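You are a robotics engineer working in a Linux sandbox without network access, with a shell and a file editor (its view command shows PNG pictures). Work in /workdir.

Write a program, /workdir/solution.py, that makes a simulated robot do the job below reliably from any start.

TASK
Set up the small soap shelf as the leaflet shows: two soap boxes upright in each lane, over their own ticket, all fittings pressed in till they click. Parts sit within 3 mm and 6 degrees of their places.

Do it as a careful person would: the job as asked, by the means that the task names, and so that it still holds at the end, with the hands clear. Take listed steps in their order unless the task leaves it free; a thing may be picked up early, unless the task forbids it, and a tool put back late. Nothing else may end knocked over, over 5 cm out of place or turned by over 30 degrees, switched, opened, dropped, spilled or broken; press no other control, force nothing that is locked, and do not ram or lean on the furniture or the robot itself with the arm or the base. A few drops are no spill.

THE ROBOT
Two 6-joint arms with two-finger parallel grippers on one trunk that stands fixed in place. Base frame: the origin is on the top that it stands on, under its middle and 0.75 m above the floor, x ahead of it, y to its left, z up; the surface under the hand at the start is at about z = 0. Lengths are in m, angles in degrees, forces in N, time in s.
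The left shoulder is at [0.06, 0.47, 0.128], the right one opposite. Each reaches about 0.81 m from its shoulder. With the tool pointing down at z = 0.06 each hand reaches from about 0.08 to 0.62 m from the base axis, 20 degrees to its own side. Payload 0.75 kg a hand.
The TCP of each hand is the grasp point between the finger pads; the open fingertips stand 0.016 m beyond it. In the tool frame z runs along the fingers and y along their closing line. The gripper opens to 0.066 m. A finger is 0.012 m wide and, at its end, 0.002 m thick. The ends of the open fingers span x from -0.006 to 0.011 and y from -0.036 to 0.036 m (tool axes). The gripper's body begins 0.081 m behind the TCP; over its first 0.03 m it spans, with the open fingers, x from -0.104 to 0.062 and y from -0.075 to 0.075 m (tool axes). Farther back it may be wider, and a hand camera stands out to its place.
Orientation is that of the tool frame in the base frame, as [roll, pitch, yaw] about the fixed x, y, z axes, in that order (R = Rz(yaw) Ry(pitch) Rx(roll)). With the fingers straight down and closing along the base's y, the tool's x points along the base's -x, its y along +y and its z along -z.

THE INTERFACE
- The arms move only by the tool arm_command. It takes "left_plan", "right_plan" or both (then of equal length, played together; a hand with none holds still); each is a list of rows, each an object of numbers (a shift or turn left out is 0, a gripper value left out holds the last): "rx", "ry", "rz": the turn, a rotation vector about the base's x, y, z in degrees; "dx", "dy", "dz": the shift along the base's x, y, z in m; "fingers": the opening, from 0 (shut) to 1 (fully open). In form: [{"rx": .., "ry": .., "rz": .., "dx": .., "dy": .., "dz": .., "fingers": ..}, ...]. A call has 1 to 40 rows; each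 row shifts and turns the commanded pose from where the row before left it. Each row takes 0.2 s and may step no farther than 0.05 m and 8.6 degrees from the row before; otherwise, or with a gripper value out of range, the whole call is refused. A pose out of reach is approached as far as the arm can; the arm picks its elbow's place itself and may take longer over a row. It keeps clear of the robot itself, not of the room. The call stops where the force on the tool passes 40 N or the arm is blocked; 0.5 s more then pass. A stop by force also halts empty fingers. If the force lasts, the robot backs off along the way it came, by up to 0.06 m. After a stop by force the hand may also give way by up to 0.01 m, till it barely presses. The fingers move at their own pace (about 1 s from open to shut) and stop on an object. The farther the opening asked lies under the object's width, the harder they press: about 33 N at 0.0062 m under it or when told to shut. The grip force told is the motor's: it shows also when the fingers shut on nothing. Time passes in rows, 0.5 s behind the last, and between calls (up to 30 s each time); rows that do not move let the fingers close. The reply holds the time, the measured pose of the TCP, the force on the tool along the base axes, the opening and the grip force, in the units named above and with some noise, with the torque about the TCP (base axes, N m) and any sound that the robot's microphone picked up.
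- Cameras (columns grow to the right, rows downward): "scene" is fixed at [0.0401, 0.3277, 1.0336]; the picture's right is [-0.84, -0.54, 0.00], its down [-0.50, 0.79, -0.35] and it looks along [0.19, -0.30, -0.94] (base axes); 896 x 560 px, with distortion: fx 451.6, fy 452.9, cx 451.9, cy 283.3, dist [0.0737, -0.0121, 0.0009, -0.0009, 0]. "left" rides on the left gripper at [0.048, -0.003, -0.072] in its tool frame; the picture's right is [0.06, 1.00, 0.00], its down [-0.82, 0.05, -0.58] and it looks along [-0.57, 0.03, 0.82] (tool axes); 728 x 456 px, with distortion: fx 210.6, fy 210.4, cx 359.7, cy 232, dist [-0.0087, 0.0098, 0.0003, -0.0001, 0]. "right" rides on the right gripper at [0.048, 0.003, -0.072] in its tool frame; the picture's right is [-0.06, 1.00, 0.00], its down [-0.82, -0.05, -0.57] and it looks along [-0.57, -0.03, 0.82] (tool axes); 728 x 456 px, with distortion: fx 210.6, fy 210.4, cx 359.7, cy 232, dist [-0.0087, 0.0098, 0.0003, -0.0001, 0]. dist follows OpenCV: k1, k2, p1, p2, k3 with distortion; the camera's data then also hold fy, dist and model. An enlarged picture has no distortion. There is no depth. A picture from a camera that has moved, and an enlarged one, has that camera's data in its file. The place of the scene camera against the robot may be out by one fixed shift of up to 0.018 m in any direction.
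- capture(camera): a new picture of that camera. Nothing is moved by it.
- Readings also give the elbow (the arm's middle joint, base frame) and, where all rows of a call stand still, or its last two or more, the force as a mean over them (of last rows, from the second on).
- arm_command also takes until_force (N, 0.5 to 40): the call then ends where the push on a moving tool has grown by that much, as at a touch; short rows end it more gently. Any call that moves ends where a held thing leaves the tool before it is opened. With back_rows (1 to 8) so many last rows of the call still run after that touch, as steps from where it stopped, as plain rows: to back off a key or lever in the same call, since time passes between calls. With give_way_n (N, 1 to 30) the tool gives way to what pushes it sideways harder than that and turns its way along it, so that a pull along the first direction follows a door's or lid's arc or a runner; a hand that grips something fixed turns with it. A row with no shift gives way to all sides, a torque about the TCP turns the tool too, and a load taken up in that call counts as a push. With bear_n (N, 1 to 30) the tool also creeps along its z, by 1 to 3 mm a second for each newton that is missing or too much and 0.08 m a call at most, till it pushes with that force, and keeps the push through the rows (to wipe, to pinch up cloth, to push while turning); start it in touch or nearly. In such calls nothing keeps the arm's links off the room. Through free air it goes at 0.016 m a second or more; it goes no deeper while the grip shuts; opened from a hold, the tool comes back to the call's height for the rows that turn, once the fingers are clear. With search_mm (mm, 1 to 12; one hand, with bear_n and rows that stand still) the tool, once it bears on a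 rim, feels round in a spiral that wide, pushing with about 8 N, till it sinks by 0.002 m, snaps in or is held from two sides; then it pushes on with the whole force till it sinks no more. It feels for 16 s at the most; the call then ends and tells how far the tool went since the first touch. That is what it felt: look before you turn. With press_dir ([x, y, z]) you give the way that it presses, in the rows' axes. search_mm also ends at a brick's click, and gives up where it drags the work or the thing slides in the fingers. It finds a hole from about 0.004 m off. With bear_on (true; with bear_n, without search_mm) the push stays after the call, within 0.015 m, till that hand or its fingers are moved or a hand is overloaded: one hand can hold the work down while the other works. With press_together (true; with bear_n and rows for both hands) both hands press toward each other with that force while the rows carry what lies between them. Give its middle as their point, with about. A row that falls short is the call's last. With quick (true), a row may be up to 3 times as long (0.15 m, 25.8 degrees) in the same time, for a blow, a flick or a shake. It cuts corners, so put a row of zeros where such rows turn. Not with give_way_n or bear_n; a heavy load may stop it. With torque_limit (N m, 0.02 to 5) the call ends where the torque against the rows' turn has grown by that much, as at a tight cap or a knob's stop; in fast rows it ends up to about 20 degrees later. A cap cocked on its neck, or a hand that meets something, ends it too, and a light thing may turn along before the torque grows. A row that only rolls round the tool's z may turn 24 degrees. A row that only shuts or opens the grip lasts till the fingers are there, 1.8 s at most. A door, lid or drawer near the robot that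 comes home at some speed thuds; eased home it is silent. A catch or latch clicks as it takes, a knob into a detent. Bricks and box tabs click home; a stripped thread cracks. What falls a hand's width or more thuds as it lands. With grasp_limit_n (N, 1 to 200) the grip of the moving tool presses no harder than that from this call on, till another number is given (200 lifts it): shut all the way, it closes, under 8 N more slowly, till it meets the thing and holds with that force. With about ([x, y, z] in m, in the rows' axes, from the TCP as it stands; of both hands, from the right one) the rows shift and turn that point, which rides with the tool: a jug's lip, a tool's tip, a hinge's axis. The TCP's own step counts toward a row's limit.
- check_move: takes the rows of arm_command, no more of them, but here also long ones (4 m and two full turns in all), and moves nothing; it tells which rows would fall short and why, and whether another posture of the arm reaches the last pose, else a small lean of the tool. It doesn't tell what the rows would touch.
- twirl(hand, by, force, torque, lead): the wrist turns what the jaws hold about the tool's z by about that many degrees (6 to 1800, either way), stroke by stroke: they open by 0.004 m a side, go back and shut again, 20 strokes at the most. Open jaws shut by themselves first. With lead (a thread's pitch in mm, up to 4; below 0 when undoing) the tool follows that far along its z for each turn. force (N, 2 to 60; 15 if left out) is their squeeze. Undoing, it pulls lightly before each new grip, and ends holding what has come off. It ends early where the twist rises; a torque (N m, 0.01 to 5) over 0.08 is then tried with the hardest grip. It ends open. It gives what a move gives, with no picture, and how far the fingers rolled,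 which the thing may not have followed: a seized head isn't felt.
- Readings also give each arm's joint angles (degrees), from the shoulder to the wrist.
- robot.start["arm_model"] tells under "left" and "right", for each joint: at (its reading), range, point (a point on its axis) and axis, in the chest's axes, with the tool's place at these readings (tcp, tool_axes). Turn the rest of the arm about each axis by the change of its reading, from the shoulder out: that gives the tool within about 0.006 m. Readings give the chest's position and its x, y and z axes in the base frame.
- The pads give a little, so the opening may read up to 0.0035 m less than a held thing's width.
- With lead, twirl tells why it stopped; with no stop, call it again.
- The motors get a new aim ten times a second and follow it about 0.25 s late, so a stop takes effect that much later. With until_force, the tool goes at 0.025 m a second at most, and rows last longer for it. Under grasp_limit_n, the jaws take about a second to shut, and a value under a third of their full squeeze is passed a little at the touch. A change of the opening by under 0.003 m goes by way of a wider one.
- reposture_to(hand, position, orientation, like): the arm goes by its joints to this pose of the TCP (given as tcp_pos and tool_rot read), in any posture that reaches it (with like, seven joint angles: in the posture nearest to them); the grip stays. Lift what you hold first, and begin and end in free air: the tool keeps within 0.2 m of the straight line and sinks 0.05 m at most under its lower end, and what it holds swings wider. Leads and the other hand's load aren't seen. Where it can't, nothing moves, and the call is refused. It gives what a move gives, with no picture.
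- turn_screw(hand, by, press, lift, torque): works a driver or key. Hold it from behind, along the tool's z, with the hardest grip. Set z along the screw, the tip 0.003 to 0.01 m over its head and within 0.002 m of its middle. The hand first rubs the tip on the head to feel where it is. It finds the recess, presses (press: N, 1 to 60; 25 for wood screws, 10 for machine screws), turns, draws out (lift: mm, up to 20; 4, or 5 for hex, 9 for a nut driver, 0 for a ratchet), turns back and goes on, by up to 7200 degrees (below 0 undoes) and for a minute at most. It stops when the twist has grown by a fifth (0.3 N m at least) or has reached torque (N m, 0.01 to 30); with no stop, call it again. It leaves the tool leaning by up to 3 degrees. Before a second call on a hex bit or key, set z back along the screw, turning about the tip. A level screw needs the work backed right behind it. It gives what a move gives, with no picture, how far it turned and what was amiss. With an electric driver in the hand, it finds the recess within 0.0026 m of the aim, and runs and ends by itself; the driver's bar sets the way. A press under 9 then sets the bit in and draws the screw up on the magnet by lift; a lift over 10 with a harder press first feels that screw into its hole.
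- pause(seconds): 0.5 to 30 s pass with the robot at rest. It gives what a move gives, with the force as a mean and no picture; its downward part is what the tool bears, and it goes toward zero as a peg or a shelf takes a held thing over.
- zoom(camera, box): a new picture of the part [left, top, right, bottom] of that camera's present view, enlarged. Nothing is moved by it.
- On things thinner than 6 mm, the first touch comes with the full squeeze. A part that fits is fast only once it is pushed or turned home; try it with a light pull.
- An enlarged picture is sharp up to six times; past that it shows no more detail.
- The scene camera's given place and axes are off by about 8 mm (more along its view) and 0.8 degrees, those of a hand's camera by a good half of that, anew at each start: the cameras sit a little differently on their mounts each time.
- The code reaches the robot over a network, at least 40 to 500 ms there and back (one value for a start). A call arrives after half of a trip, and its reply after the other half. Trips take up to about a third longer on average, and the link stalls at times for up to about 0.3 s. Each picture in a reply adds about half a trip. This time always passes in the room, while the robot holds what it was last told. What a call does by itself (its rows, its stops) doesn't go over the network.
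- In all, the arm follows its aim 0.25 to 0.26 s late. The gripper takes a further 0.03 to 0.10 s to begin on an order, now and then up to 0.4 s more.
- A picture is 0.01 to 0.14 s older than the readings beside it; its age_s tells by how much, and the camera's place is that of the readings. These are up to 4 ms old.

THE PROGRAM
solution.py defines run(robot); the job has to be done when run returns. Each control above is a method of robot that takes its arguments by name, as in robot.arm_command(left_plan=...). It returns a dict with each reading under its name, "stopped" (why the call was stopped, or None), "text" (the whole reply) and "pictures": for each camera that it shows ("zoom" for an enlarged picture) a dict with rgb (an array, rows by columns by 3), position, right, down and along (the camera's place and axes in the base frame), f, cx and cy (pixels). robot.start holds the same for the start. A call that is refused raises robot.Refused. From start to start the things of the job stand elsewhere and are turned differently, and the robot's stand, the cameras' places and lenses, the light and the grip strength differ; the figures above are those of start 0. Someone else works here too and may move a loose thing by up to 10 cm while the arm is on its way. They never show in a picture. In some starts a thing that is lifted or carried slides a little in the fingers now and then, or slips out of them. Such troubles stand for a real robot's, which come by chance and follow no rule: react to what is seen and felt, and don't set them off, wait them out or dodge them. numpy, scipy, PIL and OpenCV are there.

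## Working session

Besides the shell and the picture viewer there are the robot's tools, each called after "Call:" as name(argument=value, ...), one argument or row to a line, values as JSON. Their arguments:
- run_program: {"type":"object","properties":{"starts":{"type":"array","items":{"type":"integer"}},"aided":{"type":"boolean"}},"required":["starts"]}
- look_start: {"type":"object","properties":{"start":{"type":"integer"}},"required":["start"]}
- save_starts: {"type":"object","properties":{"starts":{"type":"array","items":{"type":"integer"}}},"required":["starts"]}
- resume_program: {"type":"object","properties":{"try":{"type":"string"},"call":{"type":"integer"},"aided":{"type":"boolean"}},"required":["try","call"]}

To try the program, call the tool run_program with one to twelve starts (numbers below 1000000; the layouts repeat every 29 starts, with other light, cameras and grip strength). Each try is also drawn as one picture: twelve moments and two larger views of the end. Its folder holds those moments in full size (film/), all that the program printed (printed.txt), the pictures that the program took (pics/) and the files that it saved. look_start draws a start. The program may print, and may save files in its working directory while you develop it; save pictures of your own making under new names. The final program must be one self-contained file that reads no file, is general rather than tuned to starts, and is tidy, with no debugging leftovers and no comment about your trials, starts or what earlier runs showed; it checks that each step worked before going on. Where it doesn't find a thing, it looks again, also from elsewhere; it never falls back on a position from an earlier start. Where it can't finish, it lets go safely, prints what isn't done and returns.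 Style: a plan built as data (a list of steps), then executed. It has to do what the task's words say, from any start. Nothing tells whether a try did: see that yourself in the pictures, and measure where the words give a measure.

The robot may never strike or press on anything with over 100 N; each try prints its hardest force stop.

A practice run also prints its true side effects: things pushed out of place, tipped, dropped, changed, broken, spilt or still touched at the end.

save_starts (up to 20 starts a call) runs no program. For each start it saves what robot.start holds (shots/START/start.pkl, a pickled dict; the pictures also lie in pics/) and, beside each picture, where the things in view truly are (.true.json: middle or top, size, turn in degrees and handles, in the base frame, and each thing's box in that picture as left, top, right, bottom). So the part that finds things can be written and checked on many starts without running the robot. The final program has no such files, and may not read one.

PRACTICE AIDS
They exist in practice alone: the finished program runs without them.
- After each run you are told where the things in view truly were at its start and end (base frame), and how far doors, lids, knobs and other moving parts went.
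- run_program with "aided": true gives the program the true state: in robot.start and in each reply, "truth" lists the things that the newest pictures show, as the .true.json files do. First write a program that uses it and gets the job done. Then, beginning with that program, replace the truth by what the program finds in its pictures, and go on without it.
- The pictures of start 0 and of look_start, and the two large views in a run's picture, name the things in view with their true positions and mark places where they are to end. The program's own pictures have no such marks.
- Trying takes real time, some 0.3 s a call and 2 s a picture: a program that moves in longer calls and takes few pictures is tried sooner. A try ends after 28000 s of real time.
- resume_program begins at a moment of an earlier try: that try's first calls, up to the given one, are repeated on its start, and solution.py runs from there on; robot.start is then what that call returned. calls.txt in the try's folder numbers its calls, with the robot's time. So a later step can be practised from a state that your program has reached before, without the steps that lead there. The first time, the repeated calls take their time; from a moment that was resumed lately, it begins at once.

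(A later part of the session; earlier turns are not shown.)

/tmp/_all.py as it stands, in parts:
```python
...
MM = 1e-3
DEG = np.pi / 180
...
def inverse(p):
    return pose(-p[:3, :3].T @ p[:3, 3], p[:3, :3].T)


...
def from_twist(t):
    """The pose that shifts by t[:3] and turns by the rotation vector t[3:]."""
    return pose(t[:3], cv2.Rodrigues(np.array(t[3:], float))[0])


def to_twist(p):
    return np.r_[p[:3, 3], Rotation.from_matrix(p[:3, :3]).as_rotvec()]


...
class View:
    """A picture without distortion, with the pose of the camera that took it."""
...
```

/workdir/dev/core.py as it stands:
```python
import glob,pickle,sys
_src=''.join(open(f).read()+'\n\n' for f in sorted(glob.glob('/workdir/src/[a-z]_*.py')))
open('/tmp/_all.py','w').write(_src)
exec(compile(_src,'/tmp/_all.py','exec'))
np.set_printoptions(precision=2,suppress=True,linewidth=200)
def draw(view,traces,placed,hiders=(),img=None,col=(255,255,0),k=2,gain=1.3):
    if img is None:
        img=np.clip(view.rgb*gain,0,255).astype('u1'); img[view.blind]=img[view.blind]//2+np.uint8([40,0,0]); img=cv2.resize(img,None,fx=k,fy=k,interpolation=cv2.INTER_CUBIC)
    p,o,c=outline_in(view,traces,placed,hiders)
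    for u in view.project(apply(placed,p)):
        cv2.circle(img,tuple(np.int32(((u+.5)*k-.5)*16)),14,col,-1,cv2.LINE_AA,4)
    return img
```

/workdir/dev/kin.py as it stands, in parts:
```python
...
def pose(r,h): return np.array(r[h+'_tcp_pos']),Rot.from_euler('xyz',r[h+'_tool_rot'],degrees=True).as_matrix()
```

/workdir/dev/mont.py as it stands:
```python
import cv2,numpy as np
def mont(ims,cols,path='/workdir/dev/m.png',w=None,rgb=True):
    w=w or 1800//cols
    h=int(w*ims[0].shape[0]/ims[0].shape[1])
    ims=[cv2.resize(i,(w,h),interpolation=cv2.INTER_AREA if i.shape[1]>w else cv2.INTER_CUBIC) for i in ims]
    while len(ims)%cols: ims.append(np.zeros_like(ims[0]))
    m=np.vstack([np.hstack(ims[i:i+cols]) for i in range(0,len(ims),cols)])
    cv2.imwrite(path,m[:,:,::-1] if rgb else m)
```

Call:
run_program(
  starts=[7],
)

```text
start 7: the program ran to its end; ended at 155 s after 89 calls; force stops 0; side effects: none; picture: runs/009_start7/film.png
truly, at the start (base frame, m): slotted shelf base middle [0.179, -0.008, 0.011], turned -84.0 degrees; lavender soap box middle [0.233, -0.398, 0.026], turned -168.0 degrees; lavender soap box middle [0.235, -0.306, 0.026], turned -115.0 degrees; olive soap box middle [0.564, -0.259, 0.026], turned -179.0 degrees; olive soap box middle [0.505, -0.408, 0.026], turned 174.0 degrees; orange soap box middle [0.401, -0.309, 0.026], turned -155.0 degrees; orange soap box middle [0.387, -0.032, 0.026], turned -6.0 degrees; lane divider middle [0.306, 0.357, 0.023], turned -90.0 degrees; lane divider middle [0.235, 0.197, 0.023], turned 93.0 degrees; lane divider middle [0.345, 0.309, 0.023], turned -94.0 degrees; lane divider middle [0.55, 0.372, 0.023], turned -110.0 degrees; front fence middle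 [0.447, 0.212, 0.014], turned -6.0 degrees; back stop middle [0.446, 0.318, 0.028], turned -4.0 degrees; lavender price ticket middle [0.327, -0.143, 0.016], turned -75.0 degrees; front fence middle [0.301, 0.498, 0.014], turned 74.0 degrees; back stop middle [0.434, 0.385, 0.028], turned 83.0 degrees
truly, at the end (base frame, m): slotted shelf base middle [0.179, -0.008, 0.011], turned -84.0 degrees; lavender soap box middle [0.233, -0.398, 0.026], turned -168.0 degrees; lavender soap box middle [0.235, -0.306, 0.026], turned -115.0 degrees; olive soap box middle [0.564, -0.259, 0.026], turned -179.0 degrees; olive soap box middle [0.505, -0.408, 0.026], turned 174.0 degrees; orange soap box middle [0.401, -0.309, 0.026], turned -155.0 degrees; orange soap box middle [0.387, -0.032, 0.026], turned -6.0 degrees; lane divider middle [0.306, 0.357, 0.023], turned -90.0 degrees; lane divider middle [0.235, 0.197, 0.023], turned 93.0 degrees; lane divider middle [0.345, 0.309, 0.023], turned -94.0 degrees; lane divider middle [0.55, 0.372, 0.023], turned -110.0 degrees; front fence middle [0.447, 0.212, 0.014], turned -6.0 degrees; back stop middle [0.446, 0.318, 0.028], turned -4.0 degrees; lavender price ticket middle [0.327, -0.143, 0.016], turned -75.0 degrees; front fence middle [0.301, 0.498, 0.014], turned 74.0 degrees; back stop middle [0.434, 0.385, 0.028], turned 83.0 degrees
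t: 153.6
left_tcp_pos: [0.3507, 0.0794, 0.1863]
left_tool_rot: [178.8, -1.0, 179.8]
left_force: [3.5, -3.7, 0.3]
left_mean force: [2.98, -3.79, 0.15]
left_moment: [0.1, 0.07, -0.01]
left_gripper_width: 0.066
left_grip_force: 0.1
left_joint angles: [53.3, 28.0, 0.0, 58.0, 0.1, 95.7, 53.1]
left_elbow: [0.1751, 0.3149, 0.3649]
right_tcp_pos: [0.3306, -0.4205, 0.2743]
right_tool_rot: [179.5, -0.2, 179.9]
right_force: [-0.8, -0.8, 0.8]
right_mean force: [0.2, 0.17, -0.14]
right_moment: [0.01, -0.01, -0.02]
right_gripper_width: 0.066
right_grip_force: 0.1
right_joint angles: [10.0, -15.3, 0.0, 97.5, 0.6, 98.0, 10.1]
right_elbow: [0.039, -0.474, 0.4329]
left joints allow a turn about the tool's z of: [220.0, -120.0]
chest position: [0.0, -0.0001, 0.1279]
chest axes: [[1.0, 0.0, 0.0], [0.0, 1.0, 0.0], [0.0, 0.0, 1.0]]
t: 155.2
left_tcp_pos: [0.3506, 0.0791, 0.1869]
left_tool_rot: [178.8, -1.0, 179.8]
left_force: [2.7, -4.3, 0.1]
left_mean force: [2.6, -3.93, 0.26]
left_moment: [0.04, 0.09, 0.02]
left_gripper_width: 0.066
left_grip_force: 0.0
left_joint angles: [53.3, 27.9, 0.0, 58.0, 0.1, 95.7, 53.1]
left_elbow: [0.1751, 0.3149, 0.3649]
right_tcp_pos: [0.3306, -0.4205, 0.2743]
right_tool_rot: [179.5, -0.2, 179.9]
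right_force: [-0.6, 0.1, 0.5]
right_mean force: [0.29, 0.29, 0.04]
right_moment: [0.0, 0.03, 0.02]
right_gripper_width: 0.066
right_grip_force: 0.1
right_joint angles: [10.0, -15.3, 0.0, 97.5, 0.6, 98.0, 10.1]
right_elbow: [0.039, -0.474, 0.4329]
chest position: [0.0, -0.0001, 0.1279]
chest axes: [[1.0, 0.0, 0.0], [0.0, 1.0, 0.0], [0.0, 0.0, 1.0]]
```

```bash
cd /workdir/dev; cat > t2.py <<'E'
from core import *
q,out=pickle.load(open('../runs/009_start7/steps.pkl','rb'))
for tag,qc,qm,t,f,m,qr in out: print(f'{tag:8s}{t:6.1f}',((qc-q)/DEG),((qm-q)/DEG),np.array(f))
E
python t2.py
```

```text
far        4.7 [-5. -5. -5. -5. -5. -5.] [-4.92 -3.01 -5.14 -4.68 -4.48 -5.01] [ 0.5 -1.4 -3.3]
in         5.8 [0. 0. 0. 0. 0. 0.] [-0.19 -0.9  -0.01 -0.14 -0.57 -0.22] [ 1.  -1.1  1.8]
on         6.6 [0.1  0.3  0.15 0.1  0.1  0.1 ] [-0.03 -0.31 -0.19 -0.   -0.   -0.03] [ 0.5 -0.6  0.9]
on         7.4 [0.2 0.6 0.3 0.2 0.2 0.2] [ 0.06 -0.24  0.7   0.04 -0.18  0.17] [-2.2  2.3 -0.4]
on         8.2 [0.3  0.9  0.45 0.3  0.3  0.3 ] [ 0.16 -0.11  1.22  0.11 -0.41  0.27] [ 2.2 -2.5  3.4]
back       8.9 [0.2 0.6 0.3 0.2 0.2 0.2] [ 0.17 -0.02  0.96  0.07 -0.02  0.27] [-5.7  6.9 -3.9]
back       9.7 [0.1  0.3  0.15 0.1  0.1  0.1 ] [ 0.17 -0.01  0.93 -0.07  0.03  0.26] [-4.   5.  -2.2]
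back      10.5 [0. 0. 0. 0. 0. 0.] [ 0.14  0.08  0.74 -0.03 -0.1   0.23] [-1.8  1.8 -1.8]
back      11.3 [-0.1  -0.3  -0.15 -0.1  -0.1  -0.1 ] [ 0.08 -0.03  0.88 -0.18 -0.6   0.17] [-0.2 -0.3 -1. ]
back      12.1 [-0.2 -0.6 -0.3 -0.2 -0.2 -0.2] [-0.    0.04  0.57 -0.34 -0.49  0.17] [ 0.3 -0.2 -0.3]
back      12.8 [-0.3  -0.9  -0.45 -0.3  -0.3  -0.3 ] [-0.27  0.05  0.2  -0.24 -0.43 -0.09] [-1.9  1.2 -2.6]
back      13.6 [-0.4 -1.2 -0.6 -0.4 -0.4 -0.4] [-0.33  0.01  0.18 -0.42 -0.63 -0.67] [ 0.1 -1.1 -1.6]
back      14.4 [-0.5  -1.5  -0.75 -0.5  -0.5  -0.5 ] [-0.48 -0.01 -0.09 -0.32 -0.64 -0.61] [-1.4  1.4 -3.1]
back      15.2 [-0.6 -1.8 -0.9 -0.6 -0.6 -0.6] [-0.48 -0.32 -0.22 -0.45 -0.68 -0.63] [-0.2  0.3 -3.3]
back      15.9 [-0.7  -2.1  -1.05 -0.7  -0.7  -0.7 ] [-0.55 -0.64 -0.19 -0.45 -0.89 -0.81] [-0.5  0.7 -2.5]
back      16.7 [-0.8 -2.4 -1.2 -0.8 -0.8 -0.8] [-0.74 -0.9  -0.47 -0.43 -0.86 -1.01] [-0.6  0.5 -2. ]
back      17.5 [-0.9  -2.7  -1.35 -0.9  -0.9  -0.9 ] [-0.88 -1.09 -0.75 -0.57 -0.87 -0.98] [-0.5  0.8 -3.7]
back      18.3 [-1.  -3.  -1.5 -1.  -1.  -1. ] [-0.87 -1.37 -0.96 -1.01 -0.96 -1.03] [-0.9  0.4 -3.7]
back      19.1 [-1.1  -3.3  -1.65 -1.1  -1.1  -1.1 ] [-0.93 -1.76 -1.01 -0.93 -1.1  -1.1 ] [ 0.4 -0.7 -1.8]
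back      19.8 [-1.2 -3.6 -1.8 -1.2 -1.2 -1.2] [-1.16 -1.91 -1.44 -0.91 -1.03 -1.36] [-0.6 -0.1 -3.9]
pause     20.9 [-1.2 -3.6 -1.8 -1.2 -1.2 -1.2] [-1.15 -1.97 -1.49 -0.93 -1.05 -1.26] [-0.8 -0.1 -2.8]
pause     22.5 [-1.2 -3.6 -1.8 -1.2 -1.2 -1.2] [-1.15 -1.98 -1.66 -0.95 -1.02 -1.27] [ 0.8 -1.5 -1.8]
pause     25.1 [-1.2 -3.6 -1.8 -1.2 -1.2 -1.2] [-1.18 -2.04 -1.72 -0.97 -1.03 -1.3 ] [ 0.8 -1.7 -1.1]
pause     29.6 [-1.2 -3.6 -1.8 -1.2 -1.2 -1.2] [-1.2  -2.29 -1.59 -1.   -1.2  -1.34] [ 1.7 -2.2  0. ]
pause     38.2 [-1.2 -3.6 -1.8 -1.2 -1.2 -1.2] [-1.23 -2.44 -1.82 -0.96 -1.04 -1.28] [ 2.7 -2.9  1.2]
pause     54.8 [-1.2 -3.6 -1.8 -1.2 -1.2 -1.2] [-1.26 -2.79 -1.8  -1.03 -1.27 -1.35] [ 0.  -1.1  1. ]
on        55.5 [-1.3  -3.9  -1.95 -1.3  -1.3  -1.3 ] [-1.28 -2.73 -1.95 -1.04 -1.32 -1.38] [ 3.1 -5.3  2.5]
on        56.3 [-1.4 -4.2 -2.1 -1.4 -1.4 -1.4] [-1.33 -2.78 -1.91 -1.21 -1.43 -1.36] [ 3.3 -3.7  1.6]
on        57.1 [-1.5  -4.5  -2.25 -1.5  -1.5  -1.5 ] [-1.33 -2.82 -2.1  -1.44 -1.38 -1.4 ] [-1.2  0.5 -3.3]
on        57.9 [-1.6 -4.8 -2.4 -1.6 -1.6 -1.6] [-1.48 -3.18 -2.2  -1.51 -1.48 -1.49] [ 1.  -1.8 -1.7]
on        58.6 [-1.7  -5.1  -2.55 -1.7  -1.7  -1.7 ] [-1.6  -3.57 -2.15 -1.49 -1.65 -1.55] [ 1.  -0.4 -1. ]
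far       60.0 [5. 5. 5. 5. 5. 5.] [4.94 4.1  4.55 4.49 4.79 4.67] [ 0.1 -1.5  0.9]
in        61.2 [0. 0. 0. 0. 0. 0.] [ 0.04  1.64  0.36  0.29  0.46 -0.06] [-0.2 -0.2 -2.9]
on        62.0 [-0.1  -0.3  -0.15 -0.1  -0.1  -0.1 ] [-0.02  1.38  0.14 -0.04  0.2  -0.13] [-0.1  0.8 -3.5]
on        62.9 [-0.2 -0.6 -0.3 -0.2 -0.2 -0.2] [-0.09  1.06 -0.08 -0.2   0.12 -0.21] [ 1.8 -2.5 -0.8]
on        63.6 [-0.3  -0.9  -0.45 -0.3  -0.3  -0.3 ] [-0.12  0.55 -0.08 -0.32 -0.2  -0.15] [ 2.8 -3.3  0.3]
back      64.5 [-0.2 -0.6 -0.3 -0.2 -0.2 -0.2] [-0.2   0.38  0.2  -0.16 -0.7  -0.22] [ 4.  -4.9  1.6]
back      65.3 [-0.1  -0.3  -0.15 -0.1  -0.1  -0.1 ] [-0.16  0.47  0.04 -0.14 -0.49 -0.18] [-0.1  0.7 -0.7]
back      66.1 [0. 0. 0. 0. 0. 0.] [-0.04  0.44  0.18 -0.26 -0.44 -0.06] [ 4.5 -6.2  3.7]
back      66.9 [0.1  0.3  0.15 0.1  0.1  0.1 ] [ 0.04  0.42  0.24 -0.18 -0.42  0.02] [ 2.7 -4.3  1.3]
back      67.6 [0.2 0.6 0.3 0.2 0.2 0.2] [ 0.08  0.45  0.4  -0.06 -0.27  0.07] [ 0.7 -1.7  1.2]
back      68.4 [0.3  0.9  0.45 0.3  0.3  0.3 ] [ 0.13  0.41  0.6   0.27 -0.19  0.25] [-1.   1.7  0. ]
back      69.2 [0.4 1.2 0.6 0.4 0.4 0.4] [ 0.23  0.45  0.65  0.31 -0.01  0.36] [ 1.  -1.2  2. ]
back      70.0 [0.5  1.5  0.75 0.5  0.5  0.5 ] [0.38 0.69 0.82 0.4  0.14 0.5 ] [0.9 0.7 1.6]
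back      70.8 [0.6 1.8 0.9 0.6 0.6 0.6] [0.49 1.14 1.05 0.48 0.38 0.6 ] [-1.2  1.8 -0.5]
back      71.5 [0.7  2.1  1.05 0.7  0.7  0.7 ] [0.66 1.29 1.05 0.53 0.52 0.77] [-0.4  0.6  0.8]
back      72.3 [0.8 2.4 1.2 0.8 0.8 0.8] [0.73 1.42 1.32 0.54 0.61 0.82] [ 1.4 -1.6  2.4]
back      73.1 [0.9  2.7  1.35 0.9  0.9  0.9 ] [0.75 2.07 1.54 0.7  0.72 0.82] [-2.3  2.6 -0.8]
back      73.9 [1.  3.  1.5 1.  1.  1. ] [0.81 2.04 1.73 1.09 0.7  0.9 ] [ 0.6 -1.2  2.1]
back      74.7 [1.1  3.3  1.65 1.1  1.1  1.1 ] [0.91 2.23 2.07 1.04 0.76 0.86] [ 0.9 -2.7  2.8]
back      75.4 [1.2 3.6 1.8 1.2 1.2 1.2] [1.07 2.63 2.15 1.07 0.78 1.  ] [ 1.4 -0.9  2.3]
pause     76.5 [1.2 3.6 1.8 1.2 1.2 1.2] [1.09 2.59 2.27 1.07 0.69 1.02] [ 1.3 -1.7  3. ]
pause     78.1 [1.2 3.6 1.8 1.2 1.2 1.2] [1.12 2.68 2.22 1.09 0.79 1.05] [ 1.3 -1.   2.1]
pause     80.6 [1.2 3.6 1.8 1.2 1.2 1.2] [1.12 2.62 2.51 1.09 0.57 1.04] [-0.3 -0.7  2. ]
pause     85.2 [1.2 3.6 1.8 1.2 1.2 1.2] [1.15 2.71 2.46 1.12 0.66 1.06] [ 0.   0.1 -0.1]
pause     93.8 [1.2 3.6 1.8 1.2 1.2 1.2] [1.18 2.85 2.53 1.07 0.68 0.97] [-0.1 -0.6  0.6]
pause    110.3 [1.2 3.6 1.8 1.2 1.2 1.2] [1.24 3.03 2.48 1.1  0.68 1.04] [-0.9  0.8  0.1]
on       111.3 [1.3  3.9  1.95 1.3  1.3  1.3 ] [1.26 3.01 2.6  1.19 0.64 1.05] [ 1.1 -0.9  1.1]
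on       112.1 [1.4 4.2 2.1 1.4 1.4 1.4] [1.34 3.22 2.62 1.13 0.86 1.1 ] [-2.8  2.4  0.8]
on       112.9 [1.5  4.5  2.25 1.5  1.5  1.5 ] [1.39 3.59 2.67 1.25 1.13 1.11] [-1.3  2.9  0.4]
on       113.7 [1.6 4.8 2.4 1.6 1.6 1.6] [1.54 3.74 2.88 1.32 1.11 1.74] [-0.2  0.7  1.5]
on       114.4 [1.7  5.1  2.55 1.7  1.7  1.7 ] [1.68 4.32 3.   1.44 1.33 1.91] [-1.7  3.8 -0.3]
far      116.0 [-5. -5. -5. -5. -5. -5.] [-4.8  -3.06 -5.12 -4.84 -4.29 -4.9 ] [ 0.4 -0.1 -3. ]
in0.04   117.2 [0. 0. 0. 0. 0. 0.] [-0.1  -1.03  0.19 -0.33 -0.9  -0.14] [ 1.7 -1.6  2. ]
still    118.0 [0. 0. 0. 0. 0. 0.] [-0.06 -0.72  0.07 -0.22 -0.4  -0.09] [-0.4 -0.1  0.5]
still    118.8 [0. 0. 0. 0. 0. 0.] [-0.05 -0.74  0.17 -0.22 -0.47 -0.08] [-1.4  0.9  1.3]
far      119.9 [-5. -5. -5. -5. -5. -5.] [-5.04 -3.19 -4.86 -4.49 -4.61 -5.2 ] [ 0.2  0.4 -2.6]
in0.01   122.7 [0. 0. 0. 0. 0. 0.] [-0.23 -0.78 -0.11 -0.1  -0.31 -0.25] [ 1.4 -0.9  2.4]
still    123.5 [0. 0. 0. 0. 0. 0.] [-0.23 -0.72 -0.14 -0.08 -0.21 -0.24] [ 0.5 -0.8  2. ]
still    124.3 [0. 0. 0. 0. 0. 0.] [-0.21 -0.74  0.02 -0.08 -0.34 -0.22] [ 1.2 -0.2  2. ]
far      125.5 [-5. -5. -5. -5. -5. -5.] [-5.04 -3.27 -4.7  -4.41 -4.61 -5.19] [ 0.5 -0.3 -2.2]
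in0.003  133.0 [0. 0. 0. 0. 0. 0.] [-0.21 -0.74 -0.04  0.02 -0.58 -0.12] [ 0.8 -1.   1.5]
still    133.8 [0. 0. 0. 0. 0. 0.] [-0.13 -0.71 -0.05 -0.02 -0.38 -0.04] [0.2 1.5 0.5]
still    134.5 [0. 0. 0. 0. 0. 0.] [-0.12 -0.73  0.02 -0.02 -0.43 -0.03] [-1.1  0.6  0.9]
far      135.7 [5. 5. 5. 5. 5. 5.] [5.   4.05 4.97 4.58 4.47 4.7 ] [ 0.6 -1.3  2.2]
in0.04   136.9 [0. 0. 0. 0. 0. 0.] [0.12 1.44 0.84 0.23 0.26 0.01] [ 0.3  0.4 -2.2]
still    137.7 [0. 0. 0. 0. 0. 0.] [ 0.05  1.39  0.72  0.11  0.09 -0.06] [-0.2 -0.6 -2.9]
still    138.4 [0. 0. 0. 0. 0. 0.] [ 0.05  1.43  0.58  0.11  0.19 -0.07] [-0.6 -0.3 -3.1]
far      139.6 [5. 5. 5. 5. 5. 5.] [4.99 3.96 5.01 4.55 4.45 4.9 ] [ 1.2 -1.3  1.6]
in0.01   142.2 [0. 0. 0. 0. 0. 0.] [ 0.17  1.17  0.97  0.08 -0.22  0.36] [ 0.7 -1.1 -2.1]
still    143.0 [0. 0. 0. 0. 0. 0.] [ 0.05  1.27  0.67  0.08 -0.02  0.24] [ 0.  -0.4 -2.3]
still    143.8 [0. 0. 0. 0. 0. 0.] [ 0.05  1.17  0.75  0.06 -0.14  0.24] [ 0.3  0.1 -1.3]
far      145.0 [5. 5. 5. 5. 5. 5.] [4.78 3.89 5.07 4.75 4.63 4.68] [ 0.4 -1.2  0.5]
in0.003  152.1 [0. 0. 0. 0. 0. 0.] [-0.03  1.53  0.43  0.22  0.08 -0.23] [ 2.7 -2.7 -0.1]
still    152.8 [0. 0. 0. 0. 0. 0.] [-0.06  1.43  0.34  0.1  -0.07 -0.26] [ 3.  -4.7  0.8]
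still    153.6 [0. 0. 0. 0. 0. 0.] [-0.06  1.33  0.47  0.08 -0.24 -0.26] [ 3.5 -3.7  0.3]
```

```bash
cd /workdir/dev; cat > t2.py <<'E'
from core import *
import kin
np.set_printoptions(precision=5)
W=pickle.load(open('../runs/008_start15/views.pkl','rb'))
for i in (9,10,15,18):
    x=W[i]
    for k in('pic','z'): print(k,{a:b for a,b in x[k].items() if a!='rgb'})
M={'left':[],'right':[]}
for s in (10,11):
  out,log,b,st=pickle.load(open(f'../runs/007_start{s}/cal.pkl','rb'))
  for h in M:
    t=[to_twist(inverse(pose(*kin.pose(x['read'],h)))@View(x['pic']).pose) for x in out if x['h']==h]
    print(s,h,np.mean(t,0),np.std(t,0)/[MM,MM,MM,DEG,DEG,DEG])
for h in M:
    t=[]
    for s in range(20):
        st=pickle.load(open(f'../shots/{s}/start.pkl','rb'))
        t.append(to_twist(inverse(pose(*kin.pose(st,h)))@View(st['pictures'][h]).pose))
    print(h,np.mean(t,0),np.std(t,0)/[MM,MM,MM,DEG,DEG,DEG]); print(from_twist(np.mean(t,0)))
print(st.keys()); print(st['arm_model']); print(out[3]['read'].keys())
E
python t2.py
```

```text
pic {'position': array([-0.0392, -0.3153,  0.2213]), 'right': array([0.0544, 0.9984, 0.0166]), 'down': array([ 0.6261, -0.047 ,  0.7784]), 'along': array([ 0.7779, -0.032 , -0.6276]), 'f': 210.6, 'cx': 359.7, 'cy': 232.0, 'fy': 210.4, 'dist': array([-0.0087,  0.0098,  0.0003, -0.0001,  0.    ]), 'model': 'radial', 'age_s': 0.021}
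z {'position': array([-0.0394, -0.3155,  0.2213]), 'right': array([0.0538, 0.9984, 0.0166]), 'down': array([ 0.6259, -0.0466,  0.7785]), 'along': array([ 0.778 , -0.0315, -0.6274]), 'f': 689.4, 'cx': 366.1, 'cy': 420.4, 'age_s': 0.022}
pic {'position': array([-0.004 , -0.4056,  0.2227]), 'right': array([-0.6665,  0.7451,  0.0189]), 'down': array([0.4824, 0.4118, 0.7732]), 'along': array([ 0.5683,  0.5245, -0.6339]), 'f': 210.6, 'cx': 359.7, 'cy': 232.0, 'fy': 210.4, 'dist': array([-0.0087,  0.0098,  0.0003, -0.0001,  0.    ]), 'model': 'radial', 'age_s': 0.043}
z {'position': array([-0.0038, -0.4062,  0.2226]), 'right': array([-0.6694,  0.7426,  0.0187]), 'down': array([0.4807, 0.4139, 0.773 ]), 'along': array([ 0.5663,  0.5266, -0.634 ]), 'f': 689.5, 'cx': 364.5, 'cy': 420.5, 'age_s': 0.021}
pic {'position': array([ 0.1193, -0.2958,  0.2352]), 'right': array([-0.9734,  0.2284,  0.0181]), 'down': array([0.1987, 0.8022, 0.5631]), 'along': array([ 0.114 ,  0.5517, -0.8262]), 'f': 210.6, 'cx': 359.7, 'cy': 232.0, 'fy': 210.4, 'dist': array([-0.0087,  0.0098,  0.0003, -0.0001,  0.    ]), 'model': 'radial', 'age_s': 0.016}
z {'position': array([ 0.1189, -0.2958,  0.2349]), 'right': array([-0.9735,  0.2282,  0.0181]), 'down': array([0.1985, 0.8023, 0.5629]), 'along': array([ 0.1139,  0.5516, -0.8263]), 'f': 898.6, 'cx': 356.1, 'cy': 402.1, 'age_s': 0.016}
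pic {'position': array([ 0.3384, -0.1199,  0.2021]), 'right': array([0.0481, 0.9985, 0.0293]), 'down': array([ 0.3442, -0.0441,  0.9378]), 'along': array([ 0.9376, -0.0349, -0.3459]), 'f': 210.6, 'cx': 359.7, 'cy': 232.0, 'fy': 210.4, 'dist': array([-0.0087,  0.0098,  0.0003, -0.0001,  0.    ]), 'model': 'radial', 'age_s': 0.021}
z {'position': array([ 0.3387, -0.12  ,  0.2019]), 'right': array([0.047 , 0.9985, 0.029 ]), 'down': array([ 0.342 , -0.0434,  0.9387]), 'along': array([ 0.9385, -0.0341, -0.3436]), 'f': 645.5, 'cx': 284.6, 'cy': 689.3, 'age_s': 0.032}
10 left [ 0.04747 -0.00295 -0.0724  -0.49001 -0.46155  1.45945] [0.39322 0.44506 0.42062 0.08697 0.14592 0.07394]
10 right [ 0.04761  0.00278 -0.07244 -0.46833 -0.49829  1.57507] [0.59313 0.83615 0.41794 0.17224 0.10161 0.08151]
11 left [ 0.04734 -0.00292 -0.07223 -0.48895 -0.46151  1.45765] [0.54403 0.49235 0.47271 0.12745 0.16515 0.10853]
11 right [ 0.04751  0.00294 -0.07224 -0.46956 -0.49812  1.57421] [0.68837 0.68338 0.59215 0.21411 0.14257 0.10184]
left [ 0.04759 -0.00287 -0.07226 -0.49006 -0.46168  1.45942] [0.39786 0.26367 0.33714 0.07112 0.07074 0.06137]
[[ 0.05992 -0.81665 -0.57401  0.04759]
 [ 0.9982   0.04908  0.03437 -0.00287]
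 [ 0.00011 -0.57504  0.81813 -0.07226]
 [ 0.       0.       0.       1.     ]]
right [ 0.04737  0.00279 -0.07226 -0.46893 -0.49833  1.57405] [0.58008 0.37366 0.25258 0.06551 0.07358 0.04835]
[[-0.05957 -0.81656 -0.57418  0.04737]
 [ 0.99822 -0.04851 -0.03457  0.00279]
 [ 0.00037 -0.57522  0.818   -0.07226]
 [ 0.       0.       0.       1.     ]]
dict_keys(['stopped', 'text', 't', 'left_tcp_pos', 'left_tool_rot', 'left_force', 'left_moment', 'left_gripper_width', 'left_grip_force', 'left_joint angles', 'left_elbow', 'right_tcp_pos', 'right_tool_rot', 'right_force', 'right_moment', 'right_gripper_width', 'right_grip_force', 'right_joint angles', 'right_elbow', 'chest position', 'chest axes', 'pictures', 'arm_model'])
{'left': {'at': [60.3, 17.67, 0.0, 56.91, 0.03, 106.18, 60.19], 'range': [[-175.0, 175.0], [-104.0, 70.0], [0.0, 0.0], [2.0, 178.0], [-175.0, 175.0], [-105.0, 126.0], [-175.0, 175.0]], 'point': [[0.06, 0.47, -0.048], [0.06, 0.47, 0.0], [0.06, 0.47, 0.0], [0.1332, 0.3416, 0.2678], [0.2287, 0.1742, 0.321], [0.2765, 0.0904, 0.3476], [0.2758, 0.0916, 0.2429]], 'axis': [[0.0, 0.0, -1.0], [0.8686, 0.4955, 0.0], [0.0, 0.0, 0.0], [0.8686, 0.4955, 0.0], [-0.4776, 0.8373, -0.266], [0.8687, 0.4953, -0.0006], [0.007, -0.0112, 0.9999]], 'slides': [False, False, False, False, False, False, False], 'tcp': [0.2752, 0.0927, 0.1479], 'tool_axes': [[-1.0, 0.0013, 0.0062], [0.0013, 0.9999, 0.0112], [-0.0062, 0.0112, -0.9999]]}, 'right': {'at': [49.23, 0.57, 0.0, 77.92, -0.02, 102.17, 49.13], 'range': [[-175.0, 175.0], [-104.0, 70.0], [0.0, 0.0], [2.0, 178.0], [-175.0, 175.0], [-105.0, 126.0], [-175.0, 175.0]], 'point': [[0.06, -0.47, -0.048], [0.06, -0.47, 0.0], [0.06, -0.47, 0.0], [0.1008, -0.4226, 0.2994], [0.2288, -0.2742, 0.3393], [0.2928, -0.2, 0.3593], [0.292, -0.2009, 0.2545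]], 'axis': [[0.0, 0.0, 1.0], [-0.7574, 0.653, 0.0], [0.0, 0.0, 0.0], [-0.7574, 0.653, 0.0], [0.6398, 0.7422, 0.1995], [-0.7573, 0.653, -0.0004], [-0.0073, -0.0091, -0.9999]], 'slides': [False, False, False, False, False, False, False], 'tcp': [0.2914, -0.2018, 0.1595], 'tool_axes': [[-1.0, -0.0009, 0.0065], [-0.0009, 1.0, -0.0091], [-0.0065, -0.0091, -0.9999]]}}
dict_keys(['stopped', 'text', 't', 'left_tcp_pos', 'left_tool_rot', 'left_force', 'left_moment', 'left_gripper_width', 'left_grip_force', 'left_joint angles', 'left_elbow', 'right_tcp_pos', 'right_tool_rot', 'right_force', 'right_moment', 'right_gripper_width', 'right_grip_force', 'right_joint angles', 'right_elbow', "left joints allow a turn about the tool's z of", 'chest position', 'chest axes', 'truth', 'pictures'])
```

```bash
cd /workdir/dev; cat > t1.py <<'E'
from core import *
from mont import mont
V=pickle.load(open('../runs/006_start7/views.pkl','rb'))
ims=[V[i]['z']['pictures']['zoom']['rgb'] for i in (27,29,31,33)]
mont([np.clip(i*1.2,0,255).astype('u1') for i in ims],2,w=800)
E
python t1.py; cat basefit2.py
```

```text
from basefit import *
from shapefit import shapefit
items=[]
for s,r in pickle.load(open('basefit.pkl','rb')):
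    for x,T,sup,cam,vp,B in r[::3]:
        v=View(x['pic']); darkmask(v); items.append([v,T,()])
free=[k for k in BP if k not in('pu','pv','pitch','dv','chd')]
P=shapefit(base_traces,BP,free,items)
o=pickle.load(open('../runs/006_start7/views.pkl','rb')); B=flat(0.179,-0.008,-84*DEG); it2=[];ims=[]
for x in o[27:]:
    v=View(x['r']['pictures']['right']); darkmask(v); tr=base_traces(P)
    T=slide_to_edges(v,tr,B,reach=16*MM,turn=6*DEG,step=1.5*MM)
    f=fit_edges(v,tr,T,spread(0.02,5*DEG),reaches=(5,4,3,2,1.2,.8,.8))
    z=View(x['z']['pictures']['zoom']); 
    z.blind|=pick_pixels(v.blind,v.project(z.pose[:3,3]+z.rays(np.dstack(np.meshgrid(np.arange(z.size[0]),np.arange(z.size[1]))))))
    g=fit_edges(z,tr,f.pose,spread(0.02,5*DEG),reaches=(1.2,.8,.8))
    print(f.support,g.support,to_twist(inverse(inverse(v.pose)@f.pose@inverse(g.pose)@z.pose))*[1e3,1e3,1e3,57,57,57])
    it2.append([z,g.pose,()]); ims.append(draw(z,tr,g.pose,gain=1.8))
P=shapefit(base_traces,P,free+['chd'],it2,reaches=(1,.6))
P=shapefit(base_traces,P,free+['chd'],it2+items,reaches=(1,.6))
mont([ims[0],ims[4]],2)
```

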